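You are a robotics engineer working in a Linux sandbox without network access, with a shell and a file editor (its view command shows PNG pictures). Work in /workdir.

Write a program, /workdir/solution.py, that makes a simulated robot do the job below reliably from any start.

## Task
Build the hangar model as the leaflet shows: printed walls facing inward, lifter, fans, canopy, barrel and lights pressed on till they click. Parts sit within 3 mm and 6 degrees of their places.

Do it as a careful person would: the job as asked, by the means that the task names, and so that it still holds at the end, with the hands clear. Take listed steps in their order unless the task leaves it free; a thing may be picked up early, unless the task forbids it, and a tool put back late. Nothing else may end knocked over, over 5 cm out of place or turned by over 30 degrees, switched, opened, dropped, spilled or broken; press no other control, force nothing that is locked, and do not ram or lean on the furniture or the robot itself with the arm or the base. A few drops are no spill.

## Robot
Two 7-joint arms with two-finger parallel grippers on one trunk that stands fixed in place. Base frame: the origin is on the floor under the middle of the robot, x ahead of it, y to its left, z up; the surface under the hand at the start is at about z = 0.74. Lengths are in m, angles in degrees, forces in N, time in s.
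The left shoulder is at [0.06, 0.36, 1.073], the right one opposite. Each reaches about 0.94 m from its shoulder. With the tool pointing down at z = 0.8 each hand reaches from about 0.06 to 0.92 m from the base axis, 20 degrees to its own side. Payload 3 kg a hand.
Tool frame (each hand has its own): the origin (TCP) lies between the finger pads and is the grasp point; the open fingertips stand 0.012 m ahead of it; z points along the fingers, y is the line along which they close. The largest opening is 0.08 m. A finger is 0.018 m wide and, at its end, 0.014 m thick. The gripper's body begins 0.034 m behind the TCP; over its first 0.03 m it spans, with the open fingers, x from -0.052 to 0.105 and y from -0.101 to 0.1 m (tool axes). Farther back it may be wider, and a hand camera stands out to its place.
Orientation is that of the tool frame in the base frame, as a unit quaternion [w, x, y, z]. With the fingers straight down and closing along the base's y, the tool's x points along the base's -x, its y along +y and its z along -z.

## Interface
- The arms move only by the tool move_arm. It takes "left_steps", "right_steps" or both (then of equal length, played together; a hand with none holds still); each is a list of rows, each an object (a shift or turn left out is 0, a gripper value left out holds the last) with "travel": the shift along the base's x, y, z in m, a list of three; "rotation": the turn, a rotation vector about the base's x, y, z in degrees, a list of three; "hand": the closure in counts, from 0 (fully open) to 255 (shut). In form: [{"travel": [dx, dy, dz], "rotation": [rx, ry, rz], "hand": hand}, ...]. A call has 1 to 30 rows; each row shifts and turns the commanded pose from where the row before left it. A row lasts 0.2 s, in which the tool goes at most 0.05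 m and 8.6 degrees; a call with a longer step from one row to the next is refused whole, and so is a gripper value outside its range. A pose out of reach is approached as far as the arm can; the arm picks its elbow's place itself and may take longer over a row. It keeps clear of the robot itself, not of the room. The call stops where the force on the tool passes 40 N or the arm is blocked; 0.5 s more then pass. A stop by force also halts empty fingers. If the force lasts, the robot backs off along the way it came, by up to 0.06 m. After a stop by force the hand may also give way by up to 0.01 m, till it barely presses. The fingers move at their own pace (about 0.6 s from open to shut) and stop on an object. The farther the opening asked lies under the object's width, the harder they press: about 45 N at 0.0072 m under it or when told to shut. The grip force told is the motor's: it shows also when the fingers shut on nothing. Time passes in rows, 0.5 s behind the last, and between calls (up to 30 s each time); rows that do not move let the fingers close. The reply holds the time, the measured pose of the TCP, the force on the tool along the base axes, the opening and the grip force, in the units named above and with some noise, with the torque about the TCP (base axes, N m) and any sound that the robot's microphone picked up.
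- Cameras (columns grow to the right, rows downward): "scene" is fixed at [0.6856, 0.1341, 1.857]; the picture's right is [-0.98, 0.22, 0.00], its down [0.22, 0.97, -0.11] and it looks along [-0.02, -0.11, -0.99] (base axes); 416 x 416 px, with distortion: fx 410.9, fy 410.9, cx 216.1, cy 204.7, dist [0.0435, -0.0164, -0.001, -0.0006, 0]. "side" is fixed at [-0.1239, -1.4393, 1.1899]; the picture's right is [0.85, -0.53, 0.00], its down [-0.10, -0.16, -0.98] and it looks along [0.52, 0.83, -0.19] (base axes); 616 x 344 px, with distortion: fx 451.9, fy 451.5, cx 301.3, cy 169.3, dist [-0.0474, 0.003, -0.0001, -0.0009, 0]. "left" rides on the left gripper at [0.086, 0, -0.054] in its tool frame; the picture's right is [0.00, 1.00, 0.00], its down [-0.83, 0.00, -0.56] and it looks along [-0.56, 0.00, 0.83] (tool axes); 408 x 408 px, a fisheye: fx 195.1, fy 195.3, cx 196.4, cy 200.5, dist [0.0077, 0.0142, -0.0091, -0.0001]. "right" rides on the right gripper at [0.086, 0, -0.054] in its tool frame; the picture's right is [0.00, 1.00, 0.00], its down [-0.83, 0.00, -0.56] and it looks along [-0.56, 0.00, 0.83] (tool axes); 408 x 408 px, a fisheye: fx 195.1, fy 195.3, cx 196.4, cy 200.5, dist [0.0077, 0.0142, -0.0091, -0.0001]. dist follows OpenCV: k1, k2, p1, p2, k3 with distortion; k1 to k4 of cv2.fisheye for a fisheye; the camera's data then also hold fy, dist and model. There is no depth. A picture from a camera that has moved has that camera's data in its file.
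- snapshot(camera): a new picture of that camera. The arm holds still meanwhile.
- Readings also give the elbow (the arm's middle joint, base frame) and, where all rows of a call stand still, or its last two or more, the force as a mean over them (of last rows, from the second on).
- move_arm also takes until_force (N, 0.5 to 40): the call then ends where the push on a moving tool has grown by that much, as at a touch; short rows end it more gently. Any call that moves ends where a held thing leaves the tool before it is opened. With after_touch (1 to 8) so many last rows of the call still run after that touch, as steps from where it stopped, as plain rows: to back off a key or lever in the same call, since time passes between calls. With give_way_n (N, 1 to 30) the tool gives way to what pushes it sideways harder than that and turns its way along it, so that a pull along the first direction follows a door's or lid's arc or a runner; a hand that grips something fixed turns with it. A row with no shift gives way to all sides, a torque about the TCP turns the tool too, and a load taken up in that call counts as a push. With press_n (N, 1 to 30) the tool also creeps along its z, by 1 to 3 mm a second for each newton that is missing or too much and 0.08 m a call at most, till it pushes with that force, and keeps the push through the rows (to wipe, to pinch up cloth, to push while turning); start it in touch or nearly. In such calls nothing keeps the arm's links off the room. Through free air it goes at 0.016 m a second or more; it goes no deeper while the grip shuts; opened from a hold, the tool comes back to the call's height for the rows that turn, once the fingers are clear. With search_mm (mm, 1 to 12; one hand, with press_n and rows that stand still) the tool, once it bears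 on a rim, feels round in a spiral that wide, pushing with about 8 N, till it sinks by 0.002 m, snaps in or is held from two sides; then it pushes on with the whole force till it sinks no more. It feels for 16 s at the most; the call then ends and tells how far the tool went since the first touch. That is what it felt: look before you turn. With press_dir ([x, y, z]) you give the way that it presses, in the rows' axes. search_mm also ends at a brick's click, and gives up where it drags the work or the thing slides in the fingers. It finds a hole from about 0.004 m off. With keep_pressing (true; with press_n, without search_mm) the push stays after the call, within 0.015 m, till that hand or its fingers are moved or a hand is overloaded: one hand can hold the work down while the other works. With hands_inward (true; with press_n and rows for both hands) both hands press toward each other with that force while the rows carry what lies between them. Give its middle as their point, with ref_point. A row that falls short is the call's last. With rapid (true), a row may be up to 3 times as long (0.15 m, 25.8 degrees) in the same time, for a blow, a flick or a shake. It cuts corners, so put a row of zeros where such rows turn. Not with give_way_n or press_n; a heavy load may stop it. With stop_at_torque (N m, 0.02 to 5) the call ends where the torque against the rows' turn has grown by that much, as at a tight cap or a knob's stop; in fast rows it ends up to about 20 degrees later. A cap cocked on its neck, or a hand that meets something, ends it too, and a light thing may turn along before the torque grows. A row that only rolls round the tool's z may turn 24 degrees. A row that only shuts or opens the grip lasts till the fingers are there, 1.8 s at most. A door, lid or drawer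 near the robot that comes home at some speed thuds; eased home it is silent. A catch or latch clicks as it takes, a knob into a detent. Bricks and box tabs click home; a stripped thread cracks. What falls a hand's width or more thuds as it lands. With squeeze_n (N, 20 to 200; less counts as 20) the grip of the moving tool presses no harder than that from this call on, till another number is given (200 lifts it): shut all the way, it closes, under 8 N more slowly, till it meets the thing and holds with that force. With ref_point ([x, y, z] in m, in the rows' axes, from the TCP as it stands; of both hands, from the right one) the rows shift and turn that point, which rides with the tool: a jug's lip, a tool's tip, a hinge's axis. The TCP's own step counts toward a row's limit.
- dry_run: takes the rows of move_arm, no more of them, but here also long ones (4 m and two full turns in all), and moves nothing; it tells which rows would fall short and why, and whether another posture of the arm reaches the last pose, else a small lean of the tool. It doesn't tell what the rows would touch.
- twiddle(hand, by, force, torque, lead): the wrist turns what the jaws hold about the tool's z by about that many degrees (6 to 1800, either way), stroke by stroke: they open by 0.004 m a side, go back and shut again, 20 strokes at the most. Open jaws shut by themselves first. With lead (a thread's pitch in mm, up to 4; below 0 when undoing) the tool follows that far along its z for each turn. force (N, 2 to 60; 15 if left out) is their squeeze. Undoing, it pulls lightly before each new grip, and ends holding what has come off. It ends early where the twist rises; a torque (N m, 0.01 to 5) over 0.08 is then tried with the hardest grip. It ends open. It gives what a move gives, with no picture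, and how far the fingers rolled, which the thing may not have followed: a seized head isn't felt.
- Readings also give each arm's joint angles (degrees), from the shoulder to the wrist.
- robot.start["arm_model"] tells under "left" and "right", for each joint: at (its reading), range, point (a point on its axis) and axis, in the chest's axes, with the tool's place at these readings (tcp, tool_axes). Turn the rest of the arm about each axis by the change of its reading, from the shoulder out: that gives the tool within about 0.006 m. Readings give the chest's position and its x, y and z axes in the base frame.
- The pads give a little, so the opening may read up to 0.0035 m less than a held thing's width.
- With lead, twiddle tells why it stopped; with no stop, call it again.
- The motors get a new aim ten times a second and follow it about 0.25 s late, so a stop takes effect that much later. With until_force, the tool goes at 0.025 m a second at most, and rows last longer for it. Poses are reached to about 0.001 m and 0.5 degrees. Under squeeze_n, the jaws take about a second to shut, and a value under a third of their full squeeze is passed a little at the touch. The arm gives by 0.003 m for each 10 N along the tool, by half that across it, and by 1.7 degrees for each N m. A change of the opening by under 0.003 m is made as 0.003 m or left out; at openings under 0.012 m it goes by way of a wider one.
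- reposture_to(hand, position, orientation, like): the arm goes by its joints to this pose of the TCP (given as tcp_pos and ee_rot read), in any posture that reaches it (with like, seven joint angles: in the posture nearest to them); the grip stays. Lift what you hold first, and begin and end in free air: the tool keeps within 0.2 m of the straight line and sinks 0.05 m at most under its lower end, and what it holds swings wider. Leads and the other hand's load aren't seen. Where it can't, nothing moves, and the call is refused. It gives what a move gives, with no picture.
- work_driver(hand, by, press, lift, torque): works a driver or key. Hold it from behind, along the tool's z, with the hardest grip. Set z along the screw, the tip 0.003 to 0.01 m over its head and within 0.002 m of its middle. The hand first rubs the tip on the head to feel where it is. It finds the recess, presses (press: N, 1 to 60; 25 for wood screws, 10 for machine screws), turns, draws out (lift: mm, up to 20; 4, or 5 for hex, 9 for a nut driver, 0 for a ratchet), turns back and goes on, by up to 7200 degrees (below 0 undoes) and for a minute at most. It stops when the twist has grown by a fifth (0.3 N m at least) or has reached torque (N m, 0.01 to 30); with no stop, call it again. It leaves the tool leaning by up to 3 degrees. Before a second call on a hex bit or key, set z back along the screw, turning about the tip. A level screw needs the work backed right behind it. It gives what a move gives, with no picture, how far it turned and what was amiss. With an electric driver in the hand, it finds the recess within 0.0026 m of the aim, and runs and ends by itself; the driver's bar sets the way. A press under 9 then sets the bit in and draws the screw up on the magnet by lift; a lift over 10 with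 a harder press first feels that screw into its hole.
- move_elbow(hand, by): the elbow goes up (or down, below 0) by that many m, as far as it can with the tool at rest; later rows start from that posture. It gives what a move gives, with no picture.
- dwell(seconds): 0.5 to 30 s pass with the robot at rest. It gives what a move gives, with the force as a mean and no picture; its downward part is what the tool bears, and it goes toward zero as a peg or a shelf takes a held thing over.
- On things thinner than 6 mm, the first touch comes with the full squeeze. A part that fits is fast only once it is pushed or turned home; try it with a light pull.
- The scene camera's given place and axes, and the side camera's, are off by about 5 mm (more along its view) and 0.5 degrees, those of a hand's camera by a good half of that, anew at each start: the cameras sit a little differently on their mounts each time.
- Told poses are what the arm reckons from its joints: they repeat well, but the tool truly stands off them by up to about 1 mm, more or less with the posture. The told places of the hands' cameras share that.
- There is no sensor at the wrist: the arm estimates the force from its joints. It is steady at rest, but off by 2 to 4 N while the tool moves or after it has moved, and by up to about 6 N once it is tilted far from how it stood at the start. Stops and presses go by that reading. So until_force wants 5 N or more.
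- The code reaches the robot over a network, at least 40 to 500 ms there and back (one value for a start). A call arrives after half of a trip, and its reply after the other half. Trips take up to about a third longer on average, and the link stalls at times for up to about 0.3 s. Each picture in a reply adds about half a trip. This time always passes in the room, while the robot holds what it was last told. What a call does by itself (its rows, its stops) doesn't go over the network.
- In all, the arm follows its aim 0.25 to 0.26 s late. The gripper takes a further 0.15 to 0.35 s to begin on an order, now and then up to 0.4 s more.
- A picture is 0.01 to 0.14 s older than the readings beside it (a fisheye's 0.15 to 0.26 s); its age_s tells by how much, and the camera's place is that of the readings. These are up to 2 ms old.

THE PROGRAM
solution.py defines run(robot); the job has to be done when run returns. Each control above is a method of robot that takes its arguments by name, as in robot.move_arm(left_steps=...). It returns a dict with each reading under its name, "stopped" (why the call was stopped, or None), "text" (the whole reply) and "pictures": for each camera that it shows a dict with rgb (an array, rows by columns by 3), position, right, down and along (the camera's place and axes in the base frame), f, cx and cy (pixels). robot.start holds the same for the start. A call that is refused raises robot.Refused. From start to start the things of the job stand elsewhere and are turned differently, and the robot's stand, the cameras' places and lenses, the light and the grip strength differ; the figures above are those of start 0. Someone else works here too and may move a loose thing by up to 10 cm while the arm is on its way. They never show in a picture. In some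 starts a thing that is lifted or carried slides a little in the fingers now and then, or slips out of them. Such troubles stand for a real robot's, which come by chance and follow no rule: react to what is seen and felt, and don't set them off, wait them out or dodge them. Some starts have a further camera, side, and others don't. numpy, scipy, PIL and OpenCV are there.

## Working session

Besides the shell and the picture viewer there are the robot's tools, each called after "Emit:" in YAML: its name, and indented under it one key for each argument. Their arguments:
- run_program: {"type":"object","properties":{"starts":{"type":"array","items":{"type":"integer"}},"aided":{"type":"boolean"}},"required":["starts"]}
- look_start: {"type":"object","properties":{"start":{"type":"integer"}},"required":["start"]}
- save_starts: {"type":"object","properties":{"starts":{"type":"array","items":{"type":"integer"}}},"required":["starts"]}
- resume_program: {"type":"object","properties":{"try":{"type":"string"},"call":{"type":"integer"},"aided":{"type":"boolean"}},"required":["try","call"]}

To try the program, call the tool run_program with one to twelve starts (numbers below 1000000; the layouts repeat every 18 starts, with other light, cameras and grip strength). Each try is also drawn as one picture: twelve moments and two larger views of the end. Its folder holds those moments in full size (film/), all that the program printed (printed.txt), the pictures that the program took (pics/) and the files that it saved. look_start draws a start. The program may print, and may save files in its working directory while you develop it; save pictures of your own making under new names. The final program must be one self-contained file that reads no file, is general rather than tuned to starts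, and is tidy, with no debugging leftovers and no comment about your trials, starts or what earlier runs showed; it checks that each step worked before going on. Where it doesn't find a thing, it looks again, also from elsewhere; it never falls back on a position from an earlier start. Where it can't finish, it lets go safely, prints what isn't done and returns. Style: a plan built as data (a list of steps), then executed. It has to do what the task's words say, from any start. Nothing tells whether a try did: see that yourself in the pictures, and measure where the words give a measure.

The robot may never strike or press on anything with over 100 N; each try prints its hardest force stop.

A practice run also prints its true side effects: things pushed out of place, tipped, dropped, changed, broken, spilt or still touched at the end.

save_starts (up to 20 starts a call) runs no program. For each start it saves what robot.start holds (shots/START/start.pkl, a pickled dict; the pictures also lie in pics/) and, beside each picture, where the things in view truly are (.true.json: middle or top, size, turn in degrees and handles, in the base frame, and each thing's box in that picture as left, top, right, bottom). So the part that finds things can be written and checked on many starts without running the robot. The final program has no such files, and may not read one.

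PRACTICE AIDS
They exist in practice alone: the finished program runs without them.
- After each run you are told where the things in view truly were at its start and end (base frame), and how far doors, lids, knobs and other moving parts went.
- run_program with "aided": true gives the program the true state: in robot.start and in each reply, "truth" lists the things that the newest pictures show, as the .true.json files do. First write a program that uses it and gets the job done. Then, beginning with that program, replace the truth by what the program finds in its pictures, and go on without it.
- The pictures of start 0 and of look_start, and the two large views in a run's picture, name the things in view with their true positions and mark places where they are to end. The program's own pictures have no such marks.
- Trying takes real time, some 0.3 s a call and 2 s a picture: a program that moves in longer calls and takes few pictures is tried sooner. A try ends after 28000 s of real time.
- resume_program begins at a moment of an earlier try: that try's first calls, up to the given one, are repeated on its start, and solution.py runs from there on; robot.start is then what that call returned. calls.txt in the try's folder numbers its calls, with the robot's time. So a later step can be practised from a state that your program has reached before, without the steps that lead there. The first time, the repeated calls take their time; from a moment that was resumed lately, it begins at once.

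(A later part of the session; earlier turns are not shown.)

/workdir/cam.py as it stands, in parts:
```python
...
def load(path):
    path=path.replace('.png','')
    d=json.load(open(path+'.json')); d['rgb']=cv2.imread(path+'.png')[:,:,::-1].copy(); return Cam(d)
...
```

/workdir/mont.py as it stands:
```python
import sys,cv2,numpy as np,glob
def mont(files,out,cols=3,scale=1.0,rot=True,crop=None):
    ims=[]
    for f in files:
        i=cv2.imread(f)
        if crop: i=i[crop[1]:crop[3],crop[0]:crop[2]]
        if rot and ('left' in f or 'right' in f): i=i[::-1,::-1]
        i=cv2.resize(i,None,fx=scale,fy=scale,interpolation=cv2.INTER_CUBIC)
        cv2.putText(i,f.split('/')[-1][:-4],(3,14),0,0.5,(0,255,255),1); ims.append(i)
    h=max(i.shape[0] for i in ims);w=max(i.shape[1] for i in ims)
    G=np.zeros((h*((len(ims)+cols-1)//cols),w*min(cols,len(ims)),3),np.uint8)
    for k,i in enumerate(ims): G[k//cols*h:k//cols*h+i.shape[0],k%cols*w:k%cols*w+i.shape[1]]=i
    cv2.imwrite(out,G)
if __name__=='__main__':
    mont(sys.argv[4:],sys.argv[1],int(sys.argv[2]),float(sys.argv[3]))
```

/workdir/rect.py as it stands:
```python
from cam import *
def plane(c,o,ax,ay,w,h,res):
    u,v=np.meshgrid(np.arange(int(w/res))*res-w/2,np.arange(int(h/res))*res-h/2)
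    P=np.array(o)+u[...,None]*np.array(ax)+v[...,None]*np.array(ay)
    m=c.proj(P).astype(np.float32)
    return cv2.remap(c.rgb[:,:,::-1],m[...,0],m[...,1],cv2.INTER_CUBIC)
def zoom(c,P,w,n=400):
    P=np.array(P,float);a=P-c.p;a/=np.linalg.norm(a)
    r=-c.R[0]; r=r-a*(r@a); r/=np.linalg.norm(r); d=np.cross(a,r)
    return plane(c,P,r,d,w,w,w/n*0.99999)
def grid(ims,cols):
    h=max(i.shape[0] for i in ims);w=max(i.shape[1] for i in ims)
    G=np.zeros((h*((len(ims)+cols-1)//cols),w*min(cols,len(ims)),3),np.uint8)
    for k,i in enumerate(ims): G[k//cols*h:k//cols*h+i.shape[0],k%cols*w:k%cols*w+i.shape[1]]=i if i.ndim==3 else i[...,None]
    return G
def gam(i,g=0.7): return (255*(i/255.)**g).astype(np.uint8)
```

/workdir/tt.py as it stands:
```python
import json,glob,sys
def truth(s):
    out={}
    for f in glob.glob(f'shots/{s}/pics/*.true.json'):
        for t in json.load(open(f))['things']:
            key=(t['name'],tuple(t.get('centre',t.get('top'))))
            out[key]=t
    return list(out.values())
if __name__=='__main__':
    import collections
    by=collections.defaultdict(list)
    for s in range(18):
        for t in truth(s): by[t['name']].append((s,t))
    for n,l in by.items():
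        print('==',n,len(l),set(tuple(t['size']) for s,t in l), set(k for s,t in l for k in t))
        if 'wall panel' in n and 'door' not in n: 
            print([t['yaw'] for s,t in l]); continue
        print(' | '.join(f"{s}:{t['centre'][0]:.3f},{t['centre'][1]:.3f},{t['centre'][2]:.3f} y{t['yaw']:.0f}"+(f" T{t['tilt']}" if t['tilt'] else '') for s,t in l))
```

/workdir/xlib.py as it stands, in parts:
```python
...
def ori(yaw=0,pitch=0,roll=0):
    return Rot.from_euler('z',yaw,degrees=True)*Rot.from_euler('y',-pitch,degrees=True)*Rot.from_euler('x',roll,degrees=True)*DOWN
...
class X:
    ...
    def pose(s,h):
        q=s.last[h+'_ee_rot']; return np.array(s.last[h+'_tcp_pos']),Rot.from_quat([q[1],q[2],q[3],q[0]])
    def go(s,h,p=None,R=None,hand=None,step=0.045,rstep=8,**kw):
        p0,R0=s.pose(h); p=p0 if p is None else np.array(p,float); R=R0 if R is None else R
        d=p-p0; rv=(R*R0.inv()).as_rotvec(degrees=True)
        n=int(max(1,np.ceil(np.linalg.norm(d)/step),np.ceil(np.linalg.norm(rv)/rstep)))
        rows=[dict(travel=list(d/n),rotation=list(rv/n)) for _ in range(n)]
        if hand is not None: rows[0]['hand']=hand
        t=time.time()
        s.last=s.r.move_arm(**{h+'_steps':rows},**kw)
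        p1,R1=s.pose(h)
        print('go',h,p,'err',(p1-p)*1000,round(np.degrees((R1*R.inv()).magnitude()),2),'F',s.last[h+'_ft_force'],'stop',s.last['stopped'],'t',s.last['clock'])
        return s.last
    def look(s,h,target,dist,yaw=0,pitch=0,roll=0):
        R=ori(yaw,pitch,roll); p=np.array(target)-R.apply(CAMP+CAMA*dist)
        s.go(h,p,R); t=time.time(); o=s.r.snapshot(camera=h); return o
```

View /workdir/v/a.png

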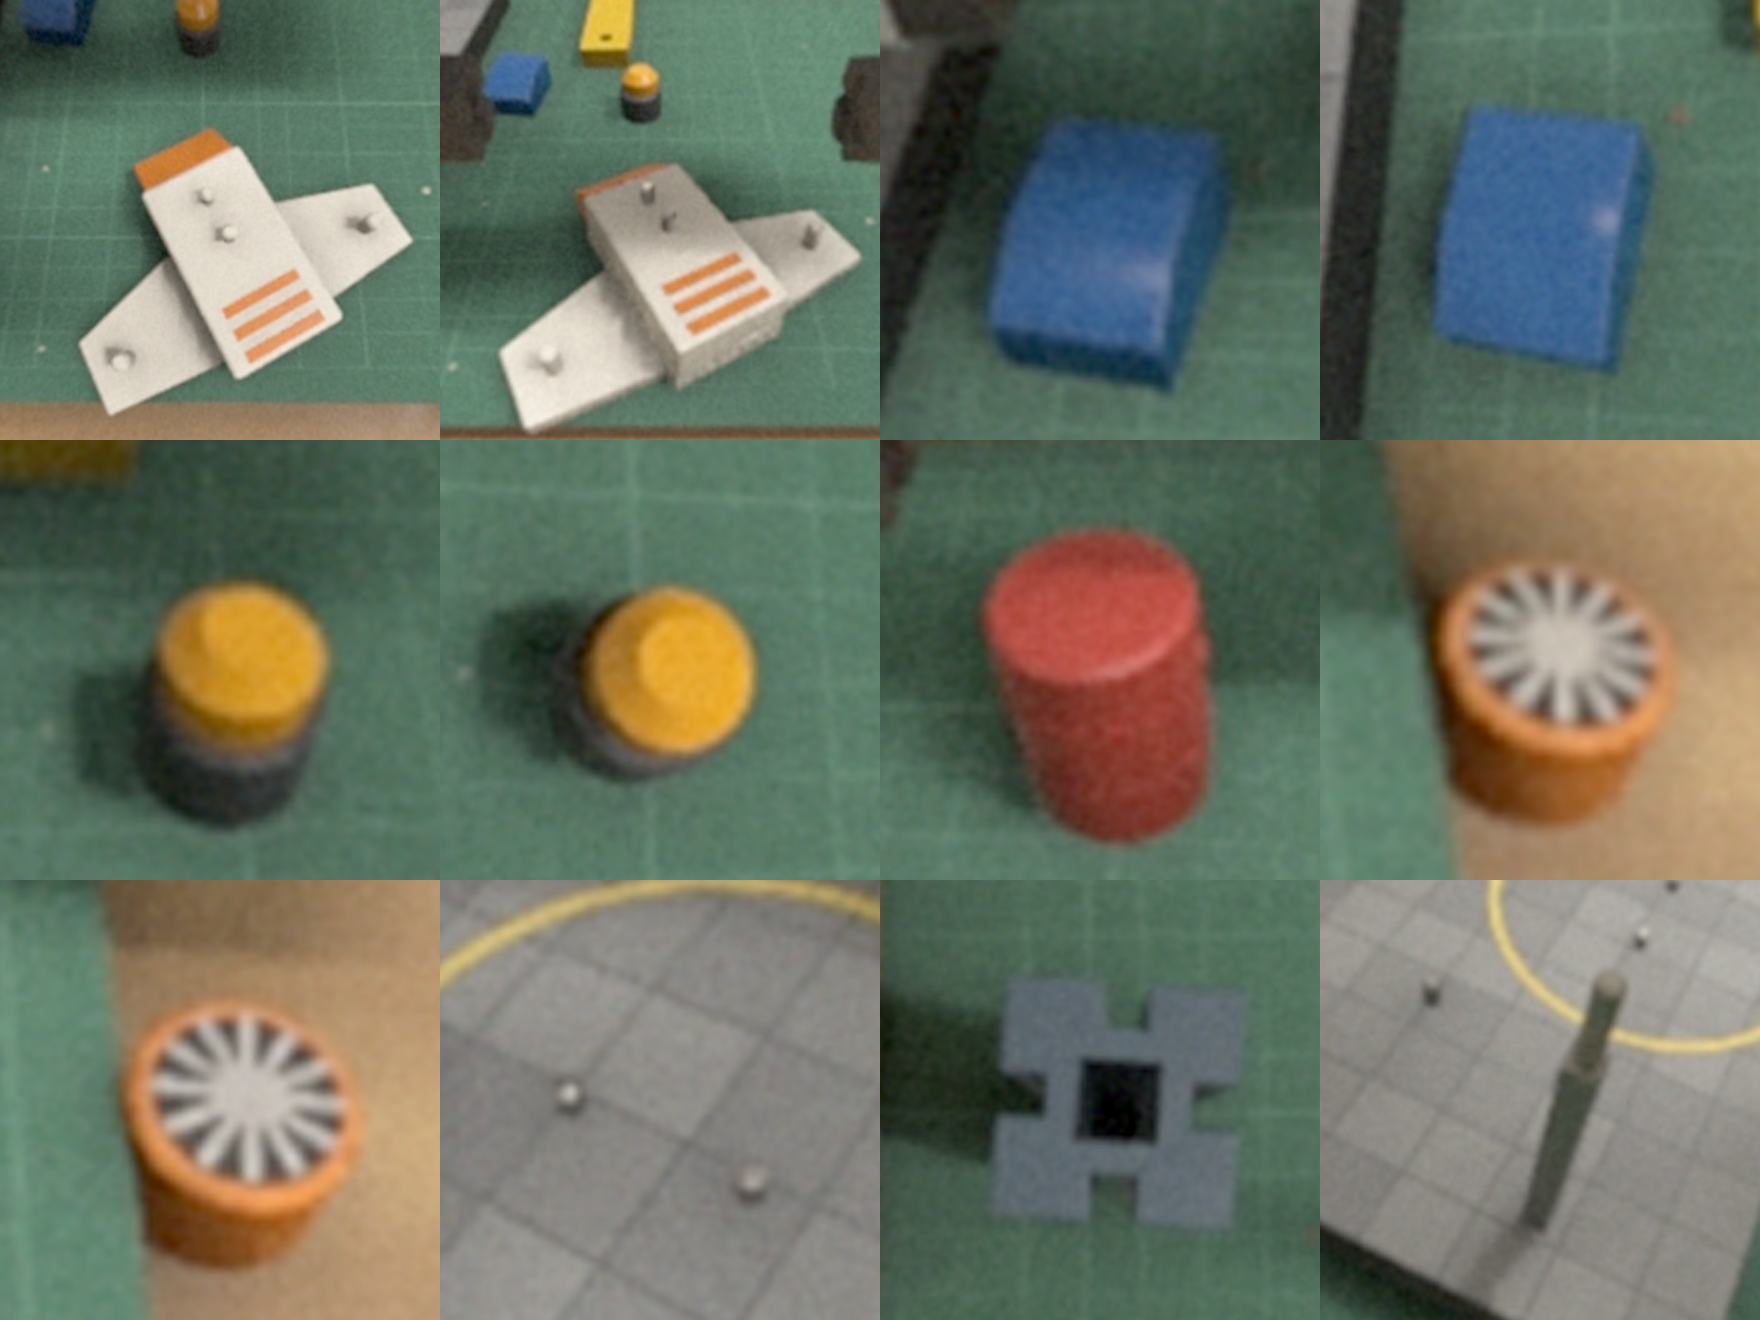

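```bash
cd /workdir
python3 -c "
from rect import *
R='runs/004_start1/pics/'
ims=[gam(plane(load(R+f),[.663,-.09,.762],[0,-1,0],[-1,0,0],.27,.2,.0003),1) for f in ('020_left','022_left','024_left','027_left')]
ims=[np.clip((i.astype(float)-40)*2,0,255).astype(np.uint8) for i in ims]
cv2.imwrite('v/a.png',grid(ims,2))
"
```

```text
(no output)
```

View /workdir/v/a.png

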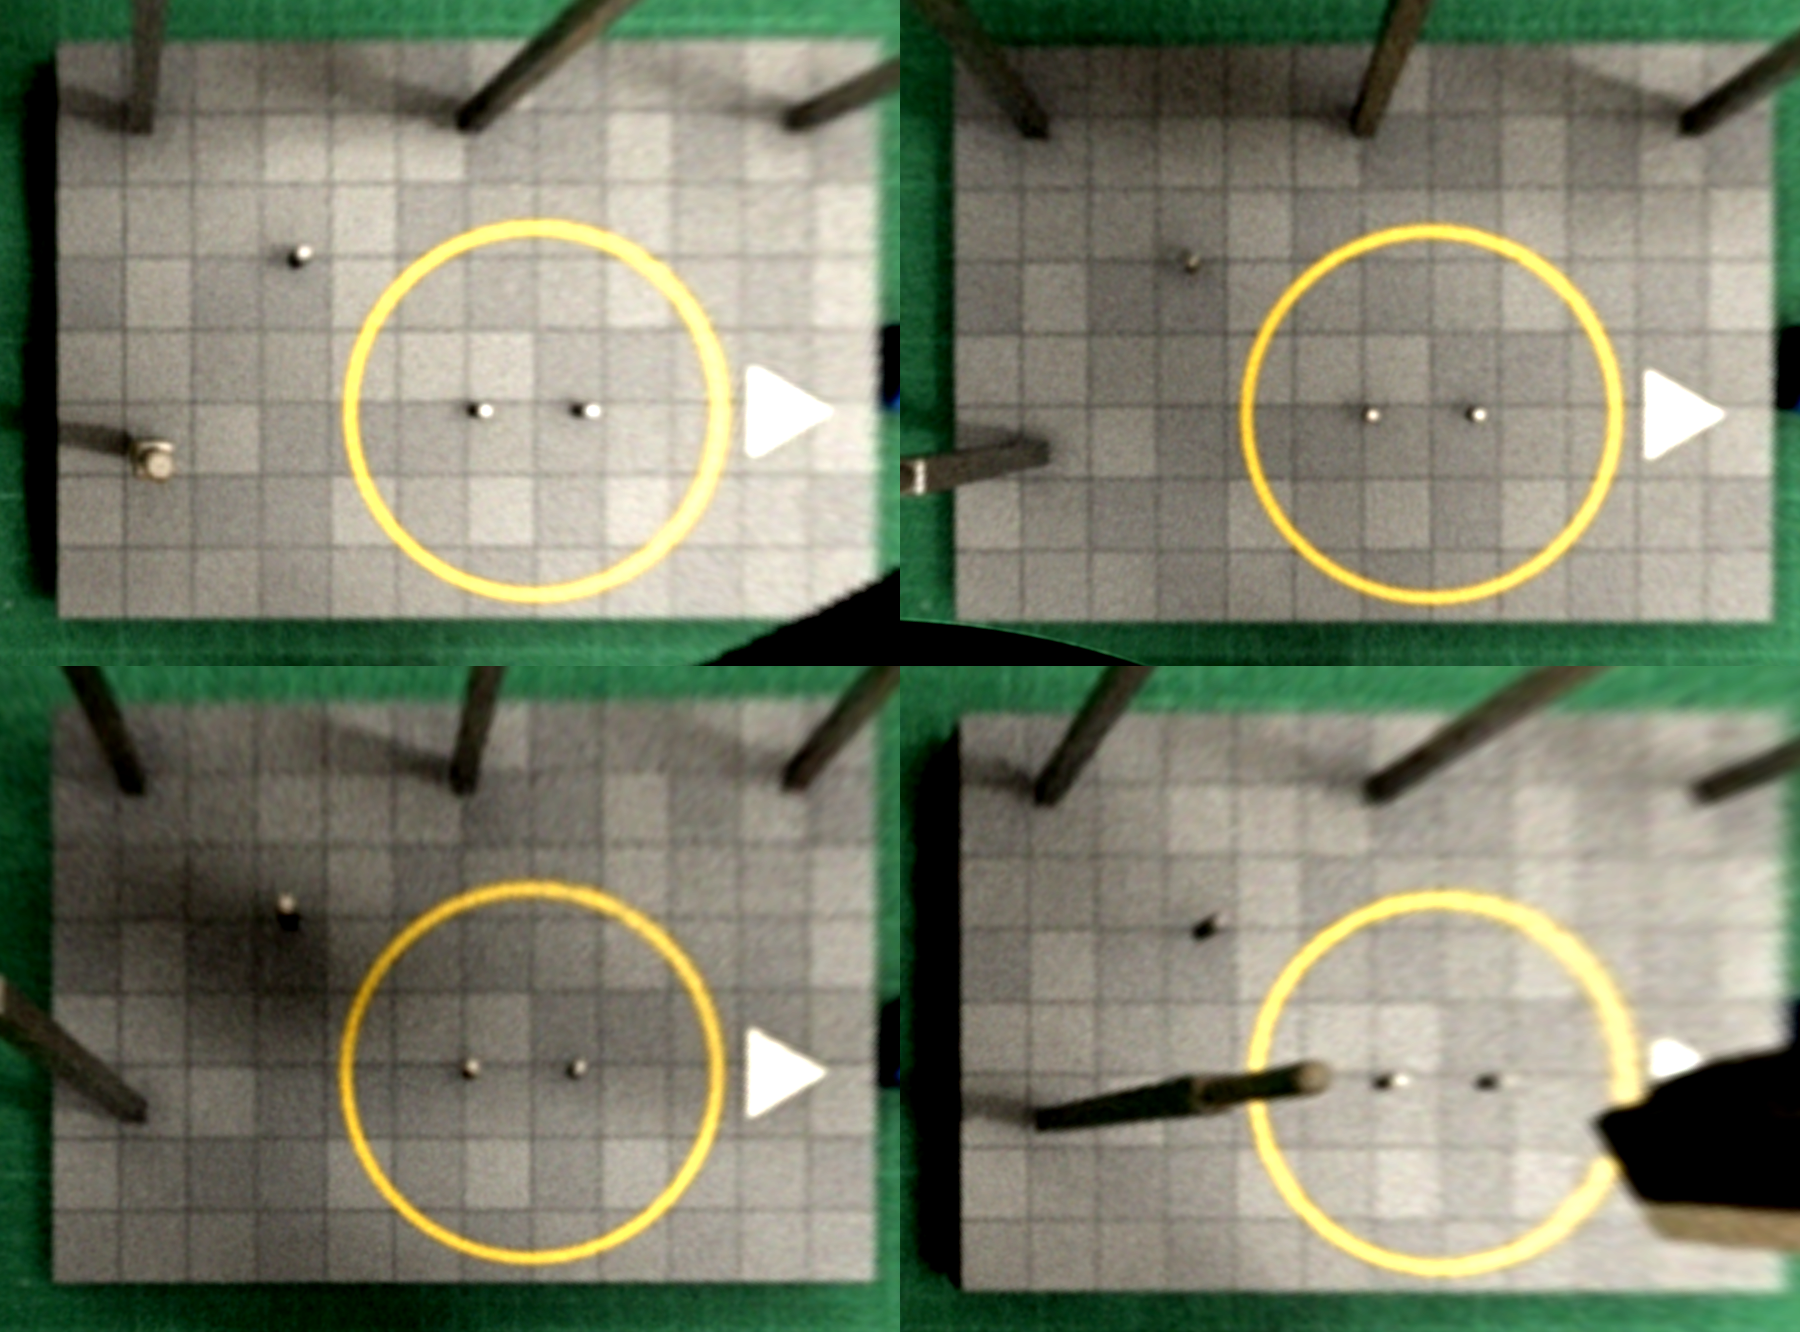

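```bash
cd /workdir; python3 - <<'E'
import pickle,numpy as np
from scipy.spatial.transform import Rotation as Rot
np.set_printoptions(precision=4,suppress=True,linewidth=170)
for s in (0,1,2,3,4,5):
    d=pickle.load(open(f'shots/{s}/start.pkl','rb'))
    for h in ('left','right'):
        p=d['pictures'][h]; q=d[h+'_ee_rot']; R=Rot.from_quat(q[1:]+q[:1]).as_matrix()
        print(s,h,R.T@(p['position']-d[h+'_tcp_pos']),R.T@p['along'],p['f'],p['cx'],p['cy'],p['rgb'].shape)
E
python3 - <<'E'
s=open('/workdir/xlib.py').read()
s=s.replace("def go(s,h,p=None,R=None,hand=None,step=0.045,rstep=8,**kw):","def go(s,h,p=None,R=None,hand=None,step=0.045,rstep=8,still=2,quiet=True,**kw):")
s=s.replace("        t=time.time()\n        s.last=s.r.move_arm","        rows+=[{} for _ in range(min(still,30-n))]\n        s.last=s.r.move_arm")
s=s.replace("        print('go',h","        if not quiet or s.last['stopped'] or np.linalg.norm(p1-p)>.003: print('go',h")
s+='''    def raw(s,h,rows,**kw):
        p0,R0=s.pose(h); s.last=s.r.move_arm(**{h+'_steps':rows},**kw); p1,R1=s.pose(h)
        extra={k:v for k,v in s.last.items() if not k.startswith(('left','right','chest')) and k not in('text','truth','pictures')}
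        print('raw',rows[0],len(rows),kw,'moved',(p1-p0)*1000,(R1*R0.inv()).as_rotvec(degrees=True).round(2),'at',p1,'F',s.last[h+'_ft_force'],'op',s.last[h+'_opening'],extra)
        return s.last
'''
open('/workdir/xlib.py','w').write(s)
E
cat xlib.py > solution.py; cat >> solution.py <<'E'
def run(robot):
    x=X(robot)
    x.go('right',[0.45,-0.45,1.05])
    for h,sg in (('left',1),('right',-1)):
        for p,yaw,pitch in (([0.70,-0.09,0.93],-20,0),([0.68,-0.09,0.88],0,0),([0.66,-0.09-.02*sg,0.88],-80,10),([0.70,-0.09,0.92],-30,30),([0.64,-0.09+.04*sg,0.89],50,0),([0.62,-0.09,0.89],-140,0),([0.58,-0.09+.03*sg,0.89],-20,-15)):
            x.go(h,p,ori(yaw*sg,pitch)); robot.snapshot(camera=h)
        x.go(h,[0.5,0.4*sg,1.05],ori())
    x.go('right',[0.55,-0.1,0.97],ori())
    x.look('left',[0.55,-0.1,1.01],0.29,-90,56)
    for yaw,hand in ((90,0),(90,255),(0,255),(-90,255),(-90,0),(-45,0)):
        x.go('right',[0.55,-0.1,0.97],ori(yaw),hand=hand,still=5); robot.snapshot(camera='left')
        if yaw==0: robot.snapshot(camera='right')
    x.go('left',[0.5,0.4,1.05],ori())
    x.go('right',[0.703,-0.44,0.83],ori())
    for d in (0.0003,0.0003,0.0003,-0.0003,-0.0003,-0.0003,-0.001,0.001):
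        x.raw('right',[dict(travel=[d,0,0]),{}])
    for d in (0.3,0.3,-0.3,-0.3):
        x.raw('right',[dict(rotation=[0,0,d]),{}])
    o=robot.dry_run(right_steps=[dict(travel=[0,0.3,0]),dict(travel=[0.3,0,0]),dict(travel=[-0.3,0,0])]); print({k:v for k,v in o.items() if k!='truth'})
    o=robot.dry_run(right_steps=[dict(travel=[0,0.3,0])]); print({k:v for k,v in o.items() if k!='truth'})
E
```

```text
0 left [ 0.0869  0.     -0.0545] [-0.5605 -0.0002  0.8282] 195.1 196.4 200.5 (408, 408, 3)
0 right [ 0.087   0.0002 -0.0539] [-0.5609 -0.0005  0.8279] 195.1 196.4 200.5 (408, 408, 3)
1 left [ 0.0872 -0.0001 -0.0548] [-0.5627 -0.0006  0.8266] 195.1 196.4 200.5 (408, 408, 3)
1 right [ 0.087  -0.0004 -0.0538] [-0.5624  0.0007  0.8268] 195.1 196.4 200.5 (408, 408, 3)
2 left [ 0.0857 -0.0004 -0.0548] [-0.5621  0.001   0.827 ] 195.1 196.4 200.5 (408, 408, 3)
2 right [ 0.0857 -0.0001 -0.0539] [-0.5613  0.      0.8276] 195.1 196.4 200.5 (408, 408, 3)
3 left [ 0.0865  0.0005 -0.0544] [-0.5614  0.001   0.8276] 195.1 196.4 200.5 (408, 408, 3)
3 right [ 0.0864  0.0008 -0.0541] [-0.5617  0.      0.8274] 195.1 196.4 200.5 (408, 408, 3)
4 left [ 0.0863  0.0001 -0.0547] [-0.5627 -0.0003  0.8267] 195.1 196.4 200.5 (408, 408, 3)
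4 right [ 0.0864  0.0003 -0.0538] [-0.5621 -0.0015  0.8271] 195.1 196.4 200.5 (408, 408, 3)
5 left [ 0.0864  0.0001 -0.0543] [-0.5633  0.0007  0.8262] 195.1 196.4 200.5 (408, 408, 3)
5 right [ 0.0865  0.0002 -0.0538] [-0.5629  0.0008  0.8266] 195.1 196.4 200.5 (408, 408, 3)
```

Emit:
run_program:
  starts: [1]
  aided: true

```text
start 1: the program ran to its end; ended at 115 s after 63 calls; force stops 0; side effects: none; picture: runs/005_start1/film.png
truly, at the start (base frame, m): grooved pillar middle [0.662, 0.105, 0.785], turned 86.0 degrees; grooved pillar middle [0.543, -0.079, 0.785], turned 163.0 degrees; grooved pillar middle [0.592, 0.28, 0.785], turned -16.0 degrees; grooved pillar middle [0.722, 0.264, 0.785], turned -52.0 degrees; door wall panel middle [0.646, 0.185, 0.79], turned -90.0 degrees; pipe wall panel middle [0.698, 0.185, 0.79], turned -90.0 degrees; window wall panel middle [0.75, 0.185, 0.79], turned -90.0 degrees; corner rail middle [0.735, -0.365, 0.755], turned -90.0 degrees; warning light middle [0.641, -0.288, 0.76], turned -86.0 degrees; warning light middle [0.576, -0.441, 0.76], turned -121.0 degrees; lifter hull middle [0.561, -0.297, 0.763], turned 29.0 degrees; cockpit canopy middle [0.652, -0.235, 0.757], turned 172.0 degrees; fuel barrel middle [0.703, -0.44, 0.765], turned -90.0 degrees; lift fan middle [0.604, -0.5, 0.747], turned -67.0 degrees; lift fan middle [0.706, -0.502, 0.746], turned 170.0 degrees; slotted wall holder middle [0.698, 0.185, 0.76], turned -90.0 degrees
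truly, at the end (base frame, m): grooved pillar middle [0.662, 0.105, 0.785], turned 86.0 degrees; grooved pillar middle [0.543, -0.079, 0.785], turned 163.0 degrees; grooved pillar middle [0.592, 0.28, 0.785], turned -16.0 degrees; grooved pillar middle [0.722, 0.264, 0.785], turned -52.0 degrees; door wall panel middle [0.646, 0.185, 0.79], turned -90.0 degrees; pipe wall panel middle [0.698, 0.185, 0.79], turned -90.0 degrees; window wall panel middle [0.75, 0.185, 0.79], turned -90.0 degrees; corner rail middle [0.735, -0.365, 0.755], turned -90.0 degrees; warning light middle [0.641, -0.288, 0.76], turned -86.0 degrees; warning light middle [0.576, -0.441, 0.76], turned -121.0 degrees; lifter hull middle [0.561, -0.297, 0.763], turned 29.0 degrees; cockpit canopy middle [0.652, -0.235, 0.757], turned 172.0 degrees; fuel barrel middle [0.703, -0.44, 0.765], turned -90.0 degrees; lift fan middle [0.604, -0.5, 0.747], turned -67.0 degrees; lift fan middle [0.706, -0.502, 0.746], turned 170.0 degrees; yellow paint bottle middle [0.681, -0.794, 0.781], turned -90.0 degrees
 -0.09  0.89] err [ 10.2 -20.5   0. ] 90.93 F [-2.0, -2.2, -0.5] stop None t 51.7
raw {'travel': [0.0003, 0, 0]} 2 {} moved [0.  0.2 0.1] [ 0.    0.   -0.11] at [ 0.7033 -0.4406  0.8302] F [-0.5, -2.9, -3.3] op 0.0801 {'stopped': None, 'clock': 100.6}
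raw {'travel': [0.0003, 0, 0]} 2 {} moved [0.5 0.3 0. ] [0.   0.11 0.11] at [ 0.7038 -0.4403  0.8302] F [0.7, -1.5, -1.7] op 0.0801 {'stopped': None, 'clock': 101.8}
raw {'travel': [0.0003, 0, 0]} 2 {} moved [0.  0.  0.1] [-0.   -0.11 -0.11] at [ 0.7038 -0.4403  0.8303] F [0.7, -1.5, -1.8] op 0.0801 {'stopped': None, 'clock': 103.0}
raw {'travel': [-0.0003, 0, 0]} 2 {} moved [ 0.   0.  -0.1] [0. 0. 0.] at [ 0.7038 -0.4403  0.8302] F [0.6, -1.5, -1.8] op 0.0801 {'stopped': None, 'clock': 104.2}
raw {'travel': [-0.0003, 0, 0]} 2 {} moved [0.  0.  0.1] [0. 0. 0.] at [ 0.7038 -0.4403  0.8303] F [0.7, -1.5, -1.8] op 0.0801 {'stopped': None, 'clock': 105.4}
raw {'travel': [-0.0003, 0, 0]} 2 {} moved [0. 0. 0.] [0. 0. 0.] at [ 0.7038 -0.4403  0.8303] F [0.7, -1.6, -1.7] op 0.0801 {'stopped': None, 'clock': 106.7}
raw {'travel': [-0.001, 0, 0]} 2 {} moved [-1.4  0.  -0.2] [-0.   -0.    0.11] at [ 0.7024 -0.4403  0.8301] F [0.8, -2.2, -1.3] op 0.0801 {'stopped': None, 'clock': 107.9}
raw {'travel': [0.001, 0, 0]} 2 {} moved [ 0.9 -0.2  0. ] [0. 0. 0.] at [ 0.7033 -0.4405  0.8301] F [0.5, -0.4, -1.3] op 0.0801 {'stopped': None, 'clock': 109.1}
raw {'rotation': [0, 0, 0.3]} 2 {} moved [0. 0. 0.] [ 0.   -0.    0.46] at [ 0.7033 -0.4405  0.8301] F [-0.5, 0.0, -1.3] op 0.0801 {'stopped': None, 'clock': 110.4}
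raw {'rotation': [0, 0, 0.3]} 2 {} moved [0. 0. 0.] [0. 0. 0.] at [ 0.7033 -0.4405  0.8301] F [-0.5, -0.1, -1.4] op 0.0801 {'stopped': None, 'clock': 111.6}
raw {'rotation': [0, 0, -0.3]} 2 {} moved [0. 0. 0.] [0. 0. 0.] at [ 0.7033 -0.4405  0.8301] F [-0.6, -0.1, -1.4] op 0.0801 {'stopped': None, 'clock': 112.8}
raw {'rotation': [0, 0, -0.3]} 2 {} moved [0. 0. 0.] [ 0.    0.   -0.46] at [ 0.7033 -0.4405  0.8301] F [1.0, -0.6, -1.3] op 0.0801 {'stopped': None, 'clock': 114.0}
{'stopped': None, 'text': 'right hand would fall short: row 2, 3 (row 2: the arm is stretched; short by 0.168 m and 0.0 degrees; another posture of the arm reaches the last pose)', 'right hand would fall short': 'row 2, 3 (row 2: the arm is stretched; short by 0.168 m and 0.0 degrees; another posture of the arm reaches the last pose)', 'pictures': {}}
{'stopped': None, 'text': 'every row is in reach', 'every row is in reach': '', 'pictures': {}}
```

```bash
cd /workdir; grep '^go' runs/005_start1/printed.txt; ls runs/005_start1/pics/*.png | xargs -n1 basename | tr '\n' ' '; python3 -c "
from rect import *
import glob
fs=sorted(glob.glob('runs/005_start1/pics/*left.png'))[-6:]
ims=[]
for f in fs:
    i=gam(plane(load(f),[.55,-.1,1.04],[-1,0,0],[0,0,-1],.3,.22,.0005))
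    for k in range(-7,8):
        cv2.line(i,(300+k*40,432),(300+k*40,440),(0,0,255)); cv2.putText(i,str(k*20),(290+k*40,428),0,.35,(0,0,255))
    for k in range(-1,9):
        cv2.line(i,(0,360-k*40),(8,360-k*40),(0,0,255)); cv2.putText(i,str(k*20),(10,364-k*40),0,.35,(0,0,255))
    cv2.drawMarker(i,(300,360),(0,0,255),0,8)
    ims.append(i)
cv2.imwrite('v/a.png',grid(ims,3))
"
```

```text
go left [ 0.62 -0.09  0.89] err [13.6 25.6  0.1] 105.6 F [0.5, -0.4, 0.4] stop None t 22.0
go right [ 0.62 -0.09  0.89] err [ 10.2 -20.5   0. ] 90.93 F [-2.0, -2.2, -0.5] stop None t 51.7
000_left.png 000_right.png 000_scene.png 000_side.png 003_left.png 006_left.png 009_left.png 011_left.png 014_left.png 016_left.png 019_left.png 023_right.png 025_right.png 028_right.png 030_right.png 033_right.png 035_right.png 038_right.png 043_left.png 046_left.png 048_left.png 051_left.png 052_right.png 055_left.png 057_left.png 060_left.png 
```

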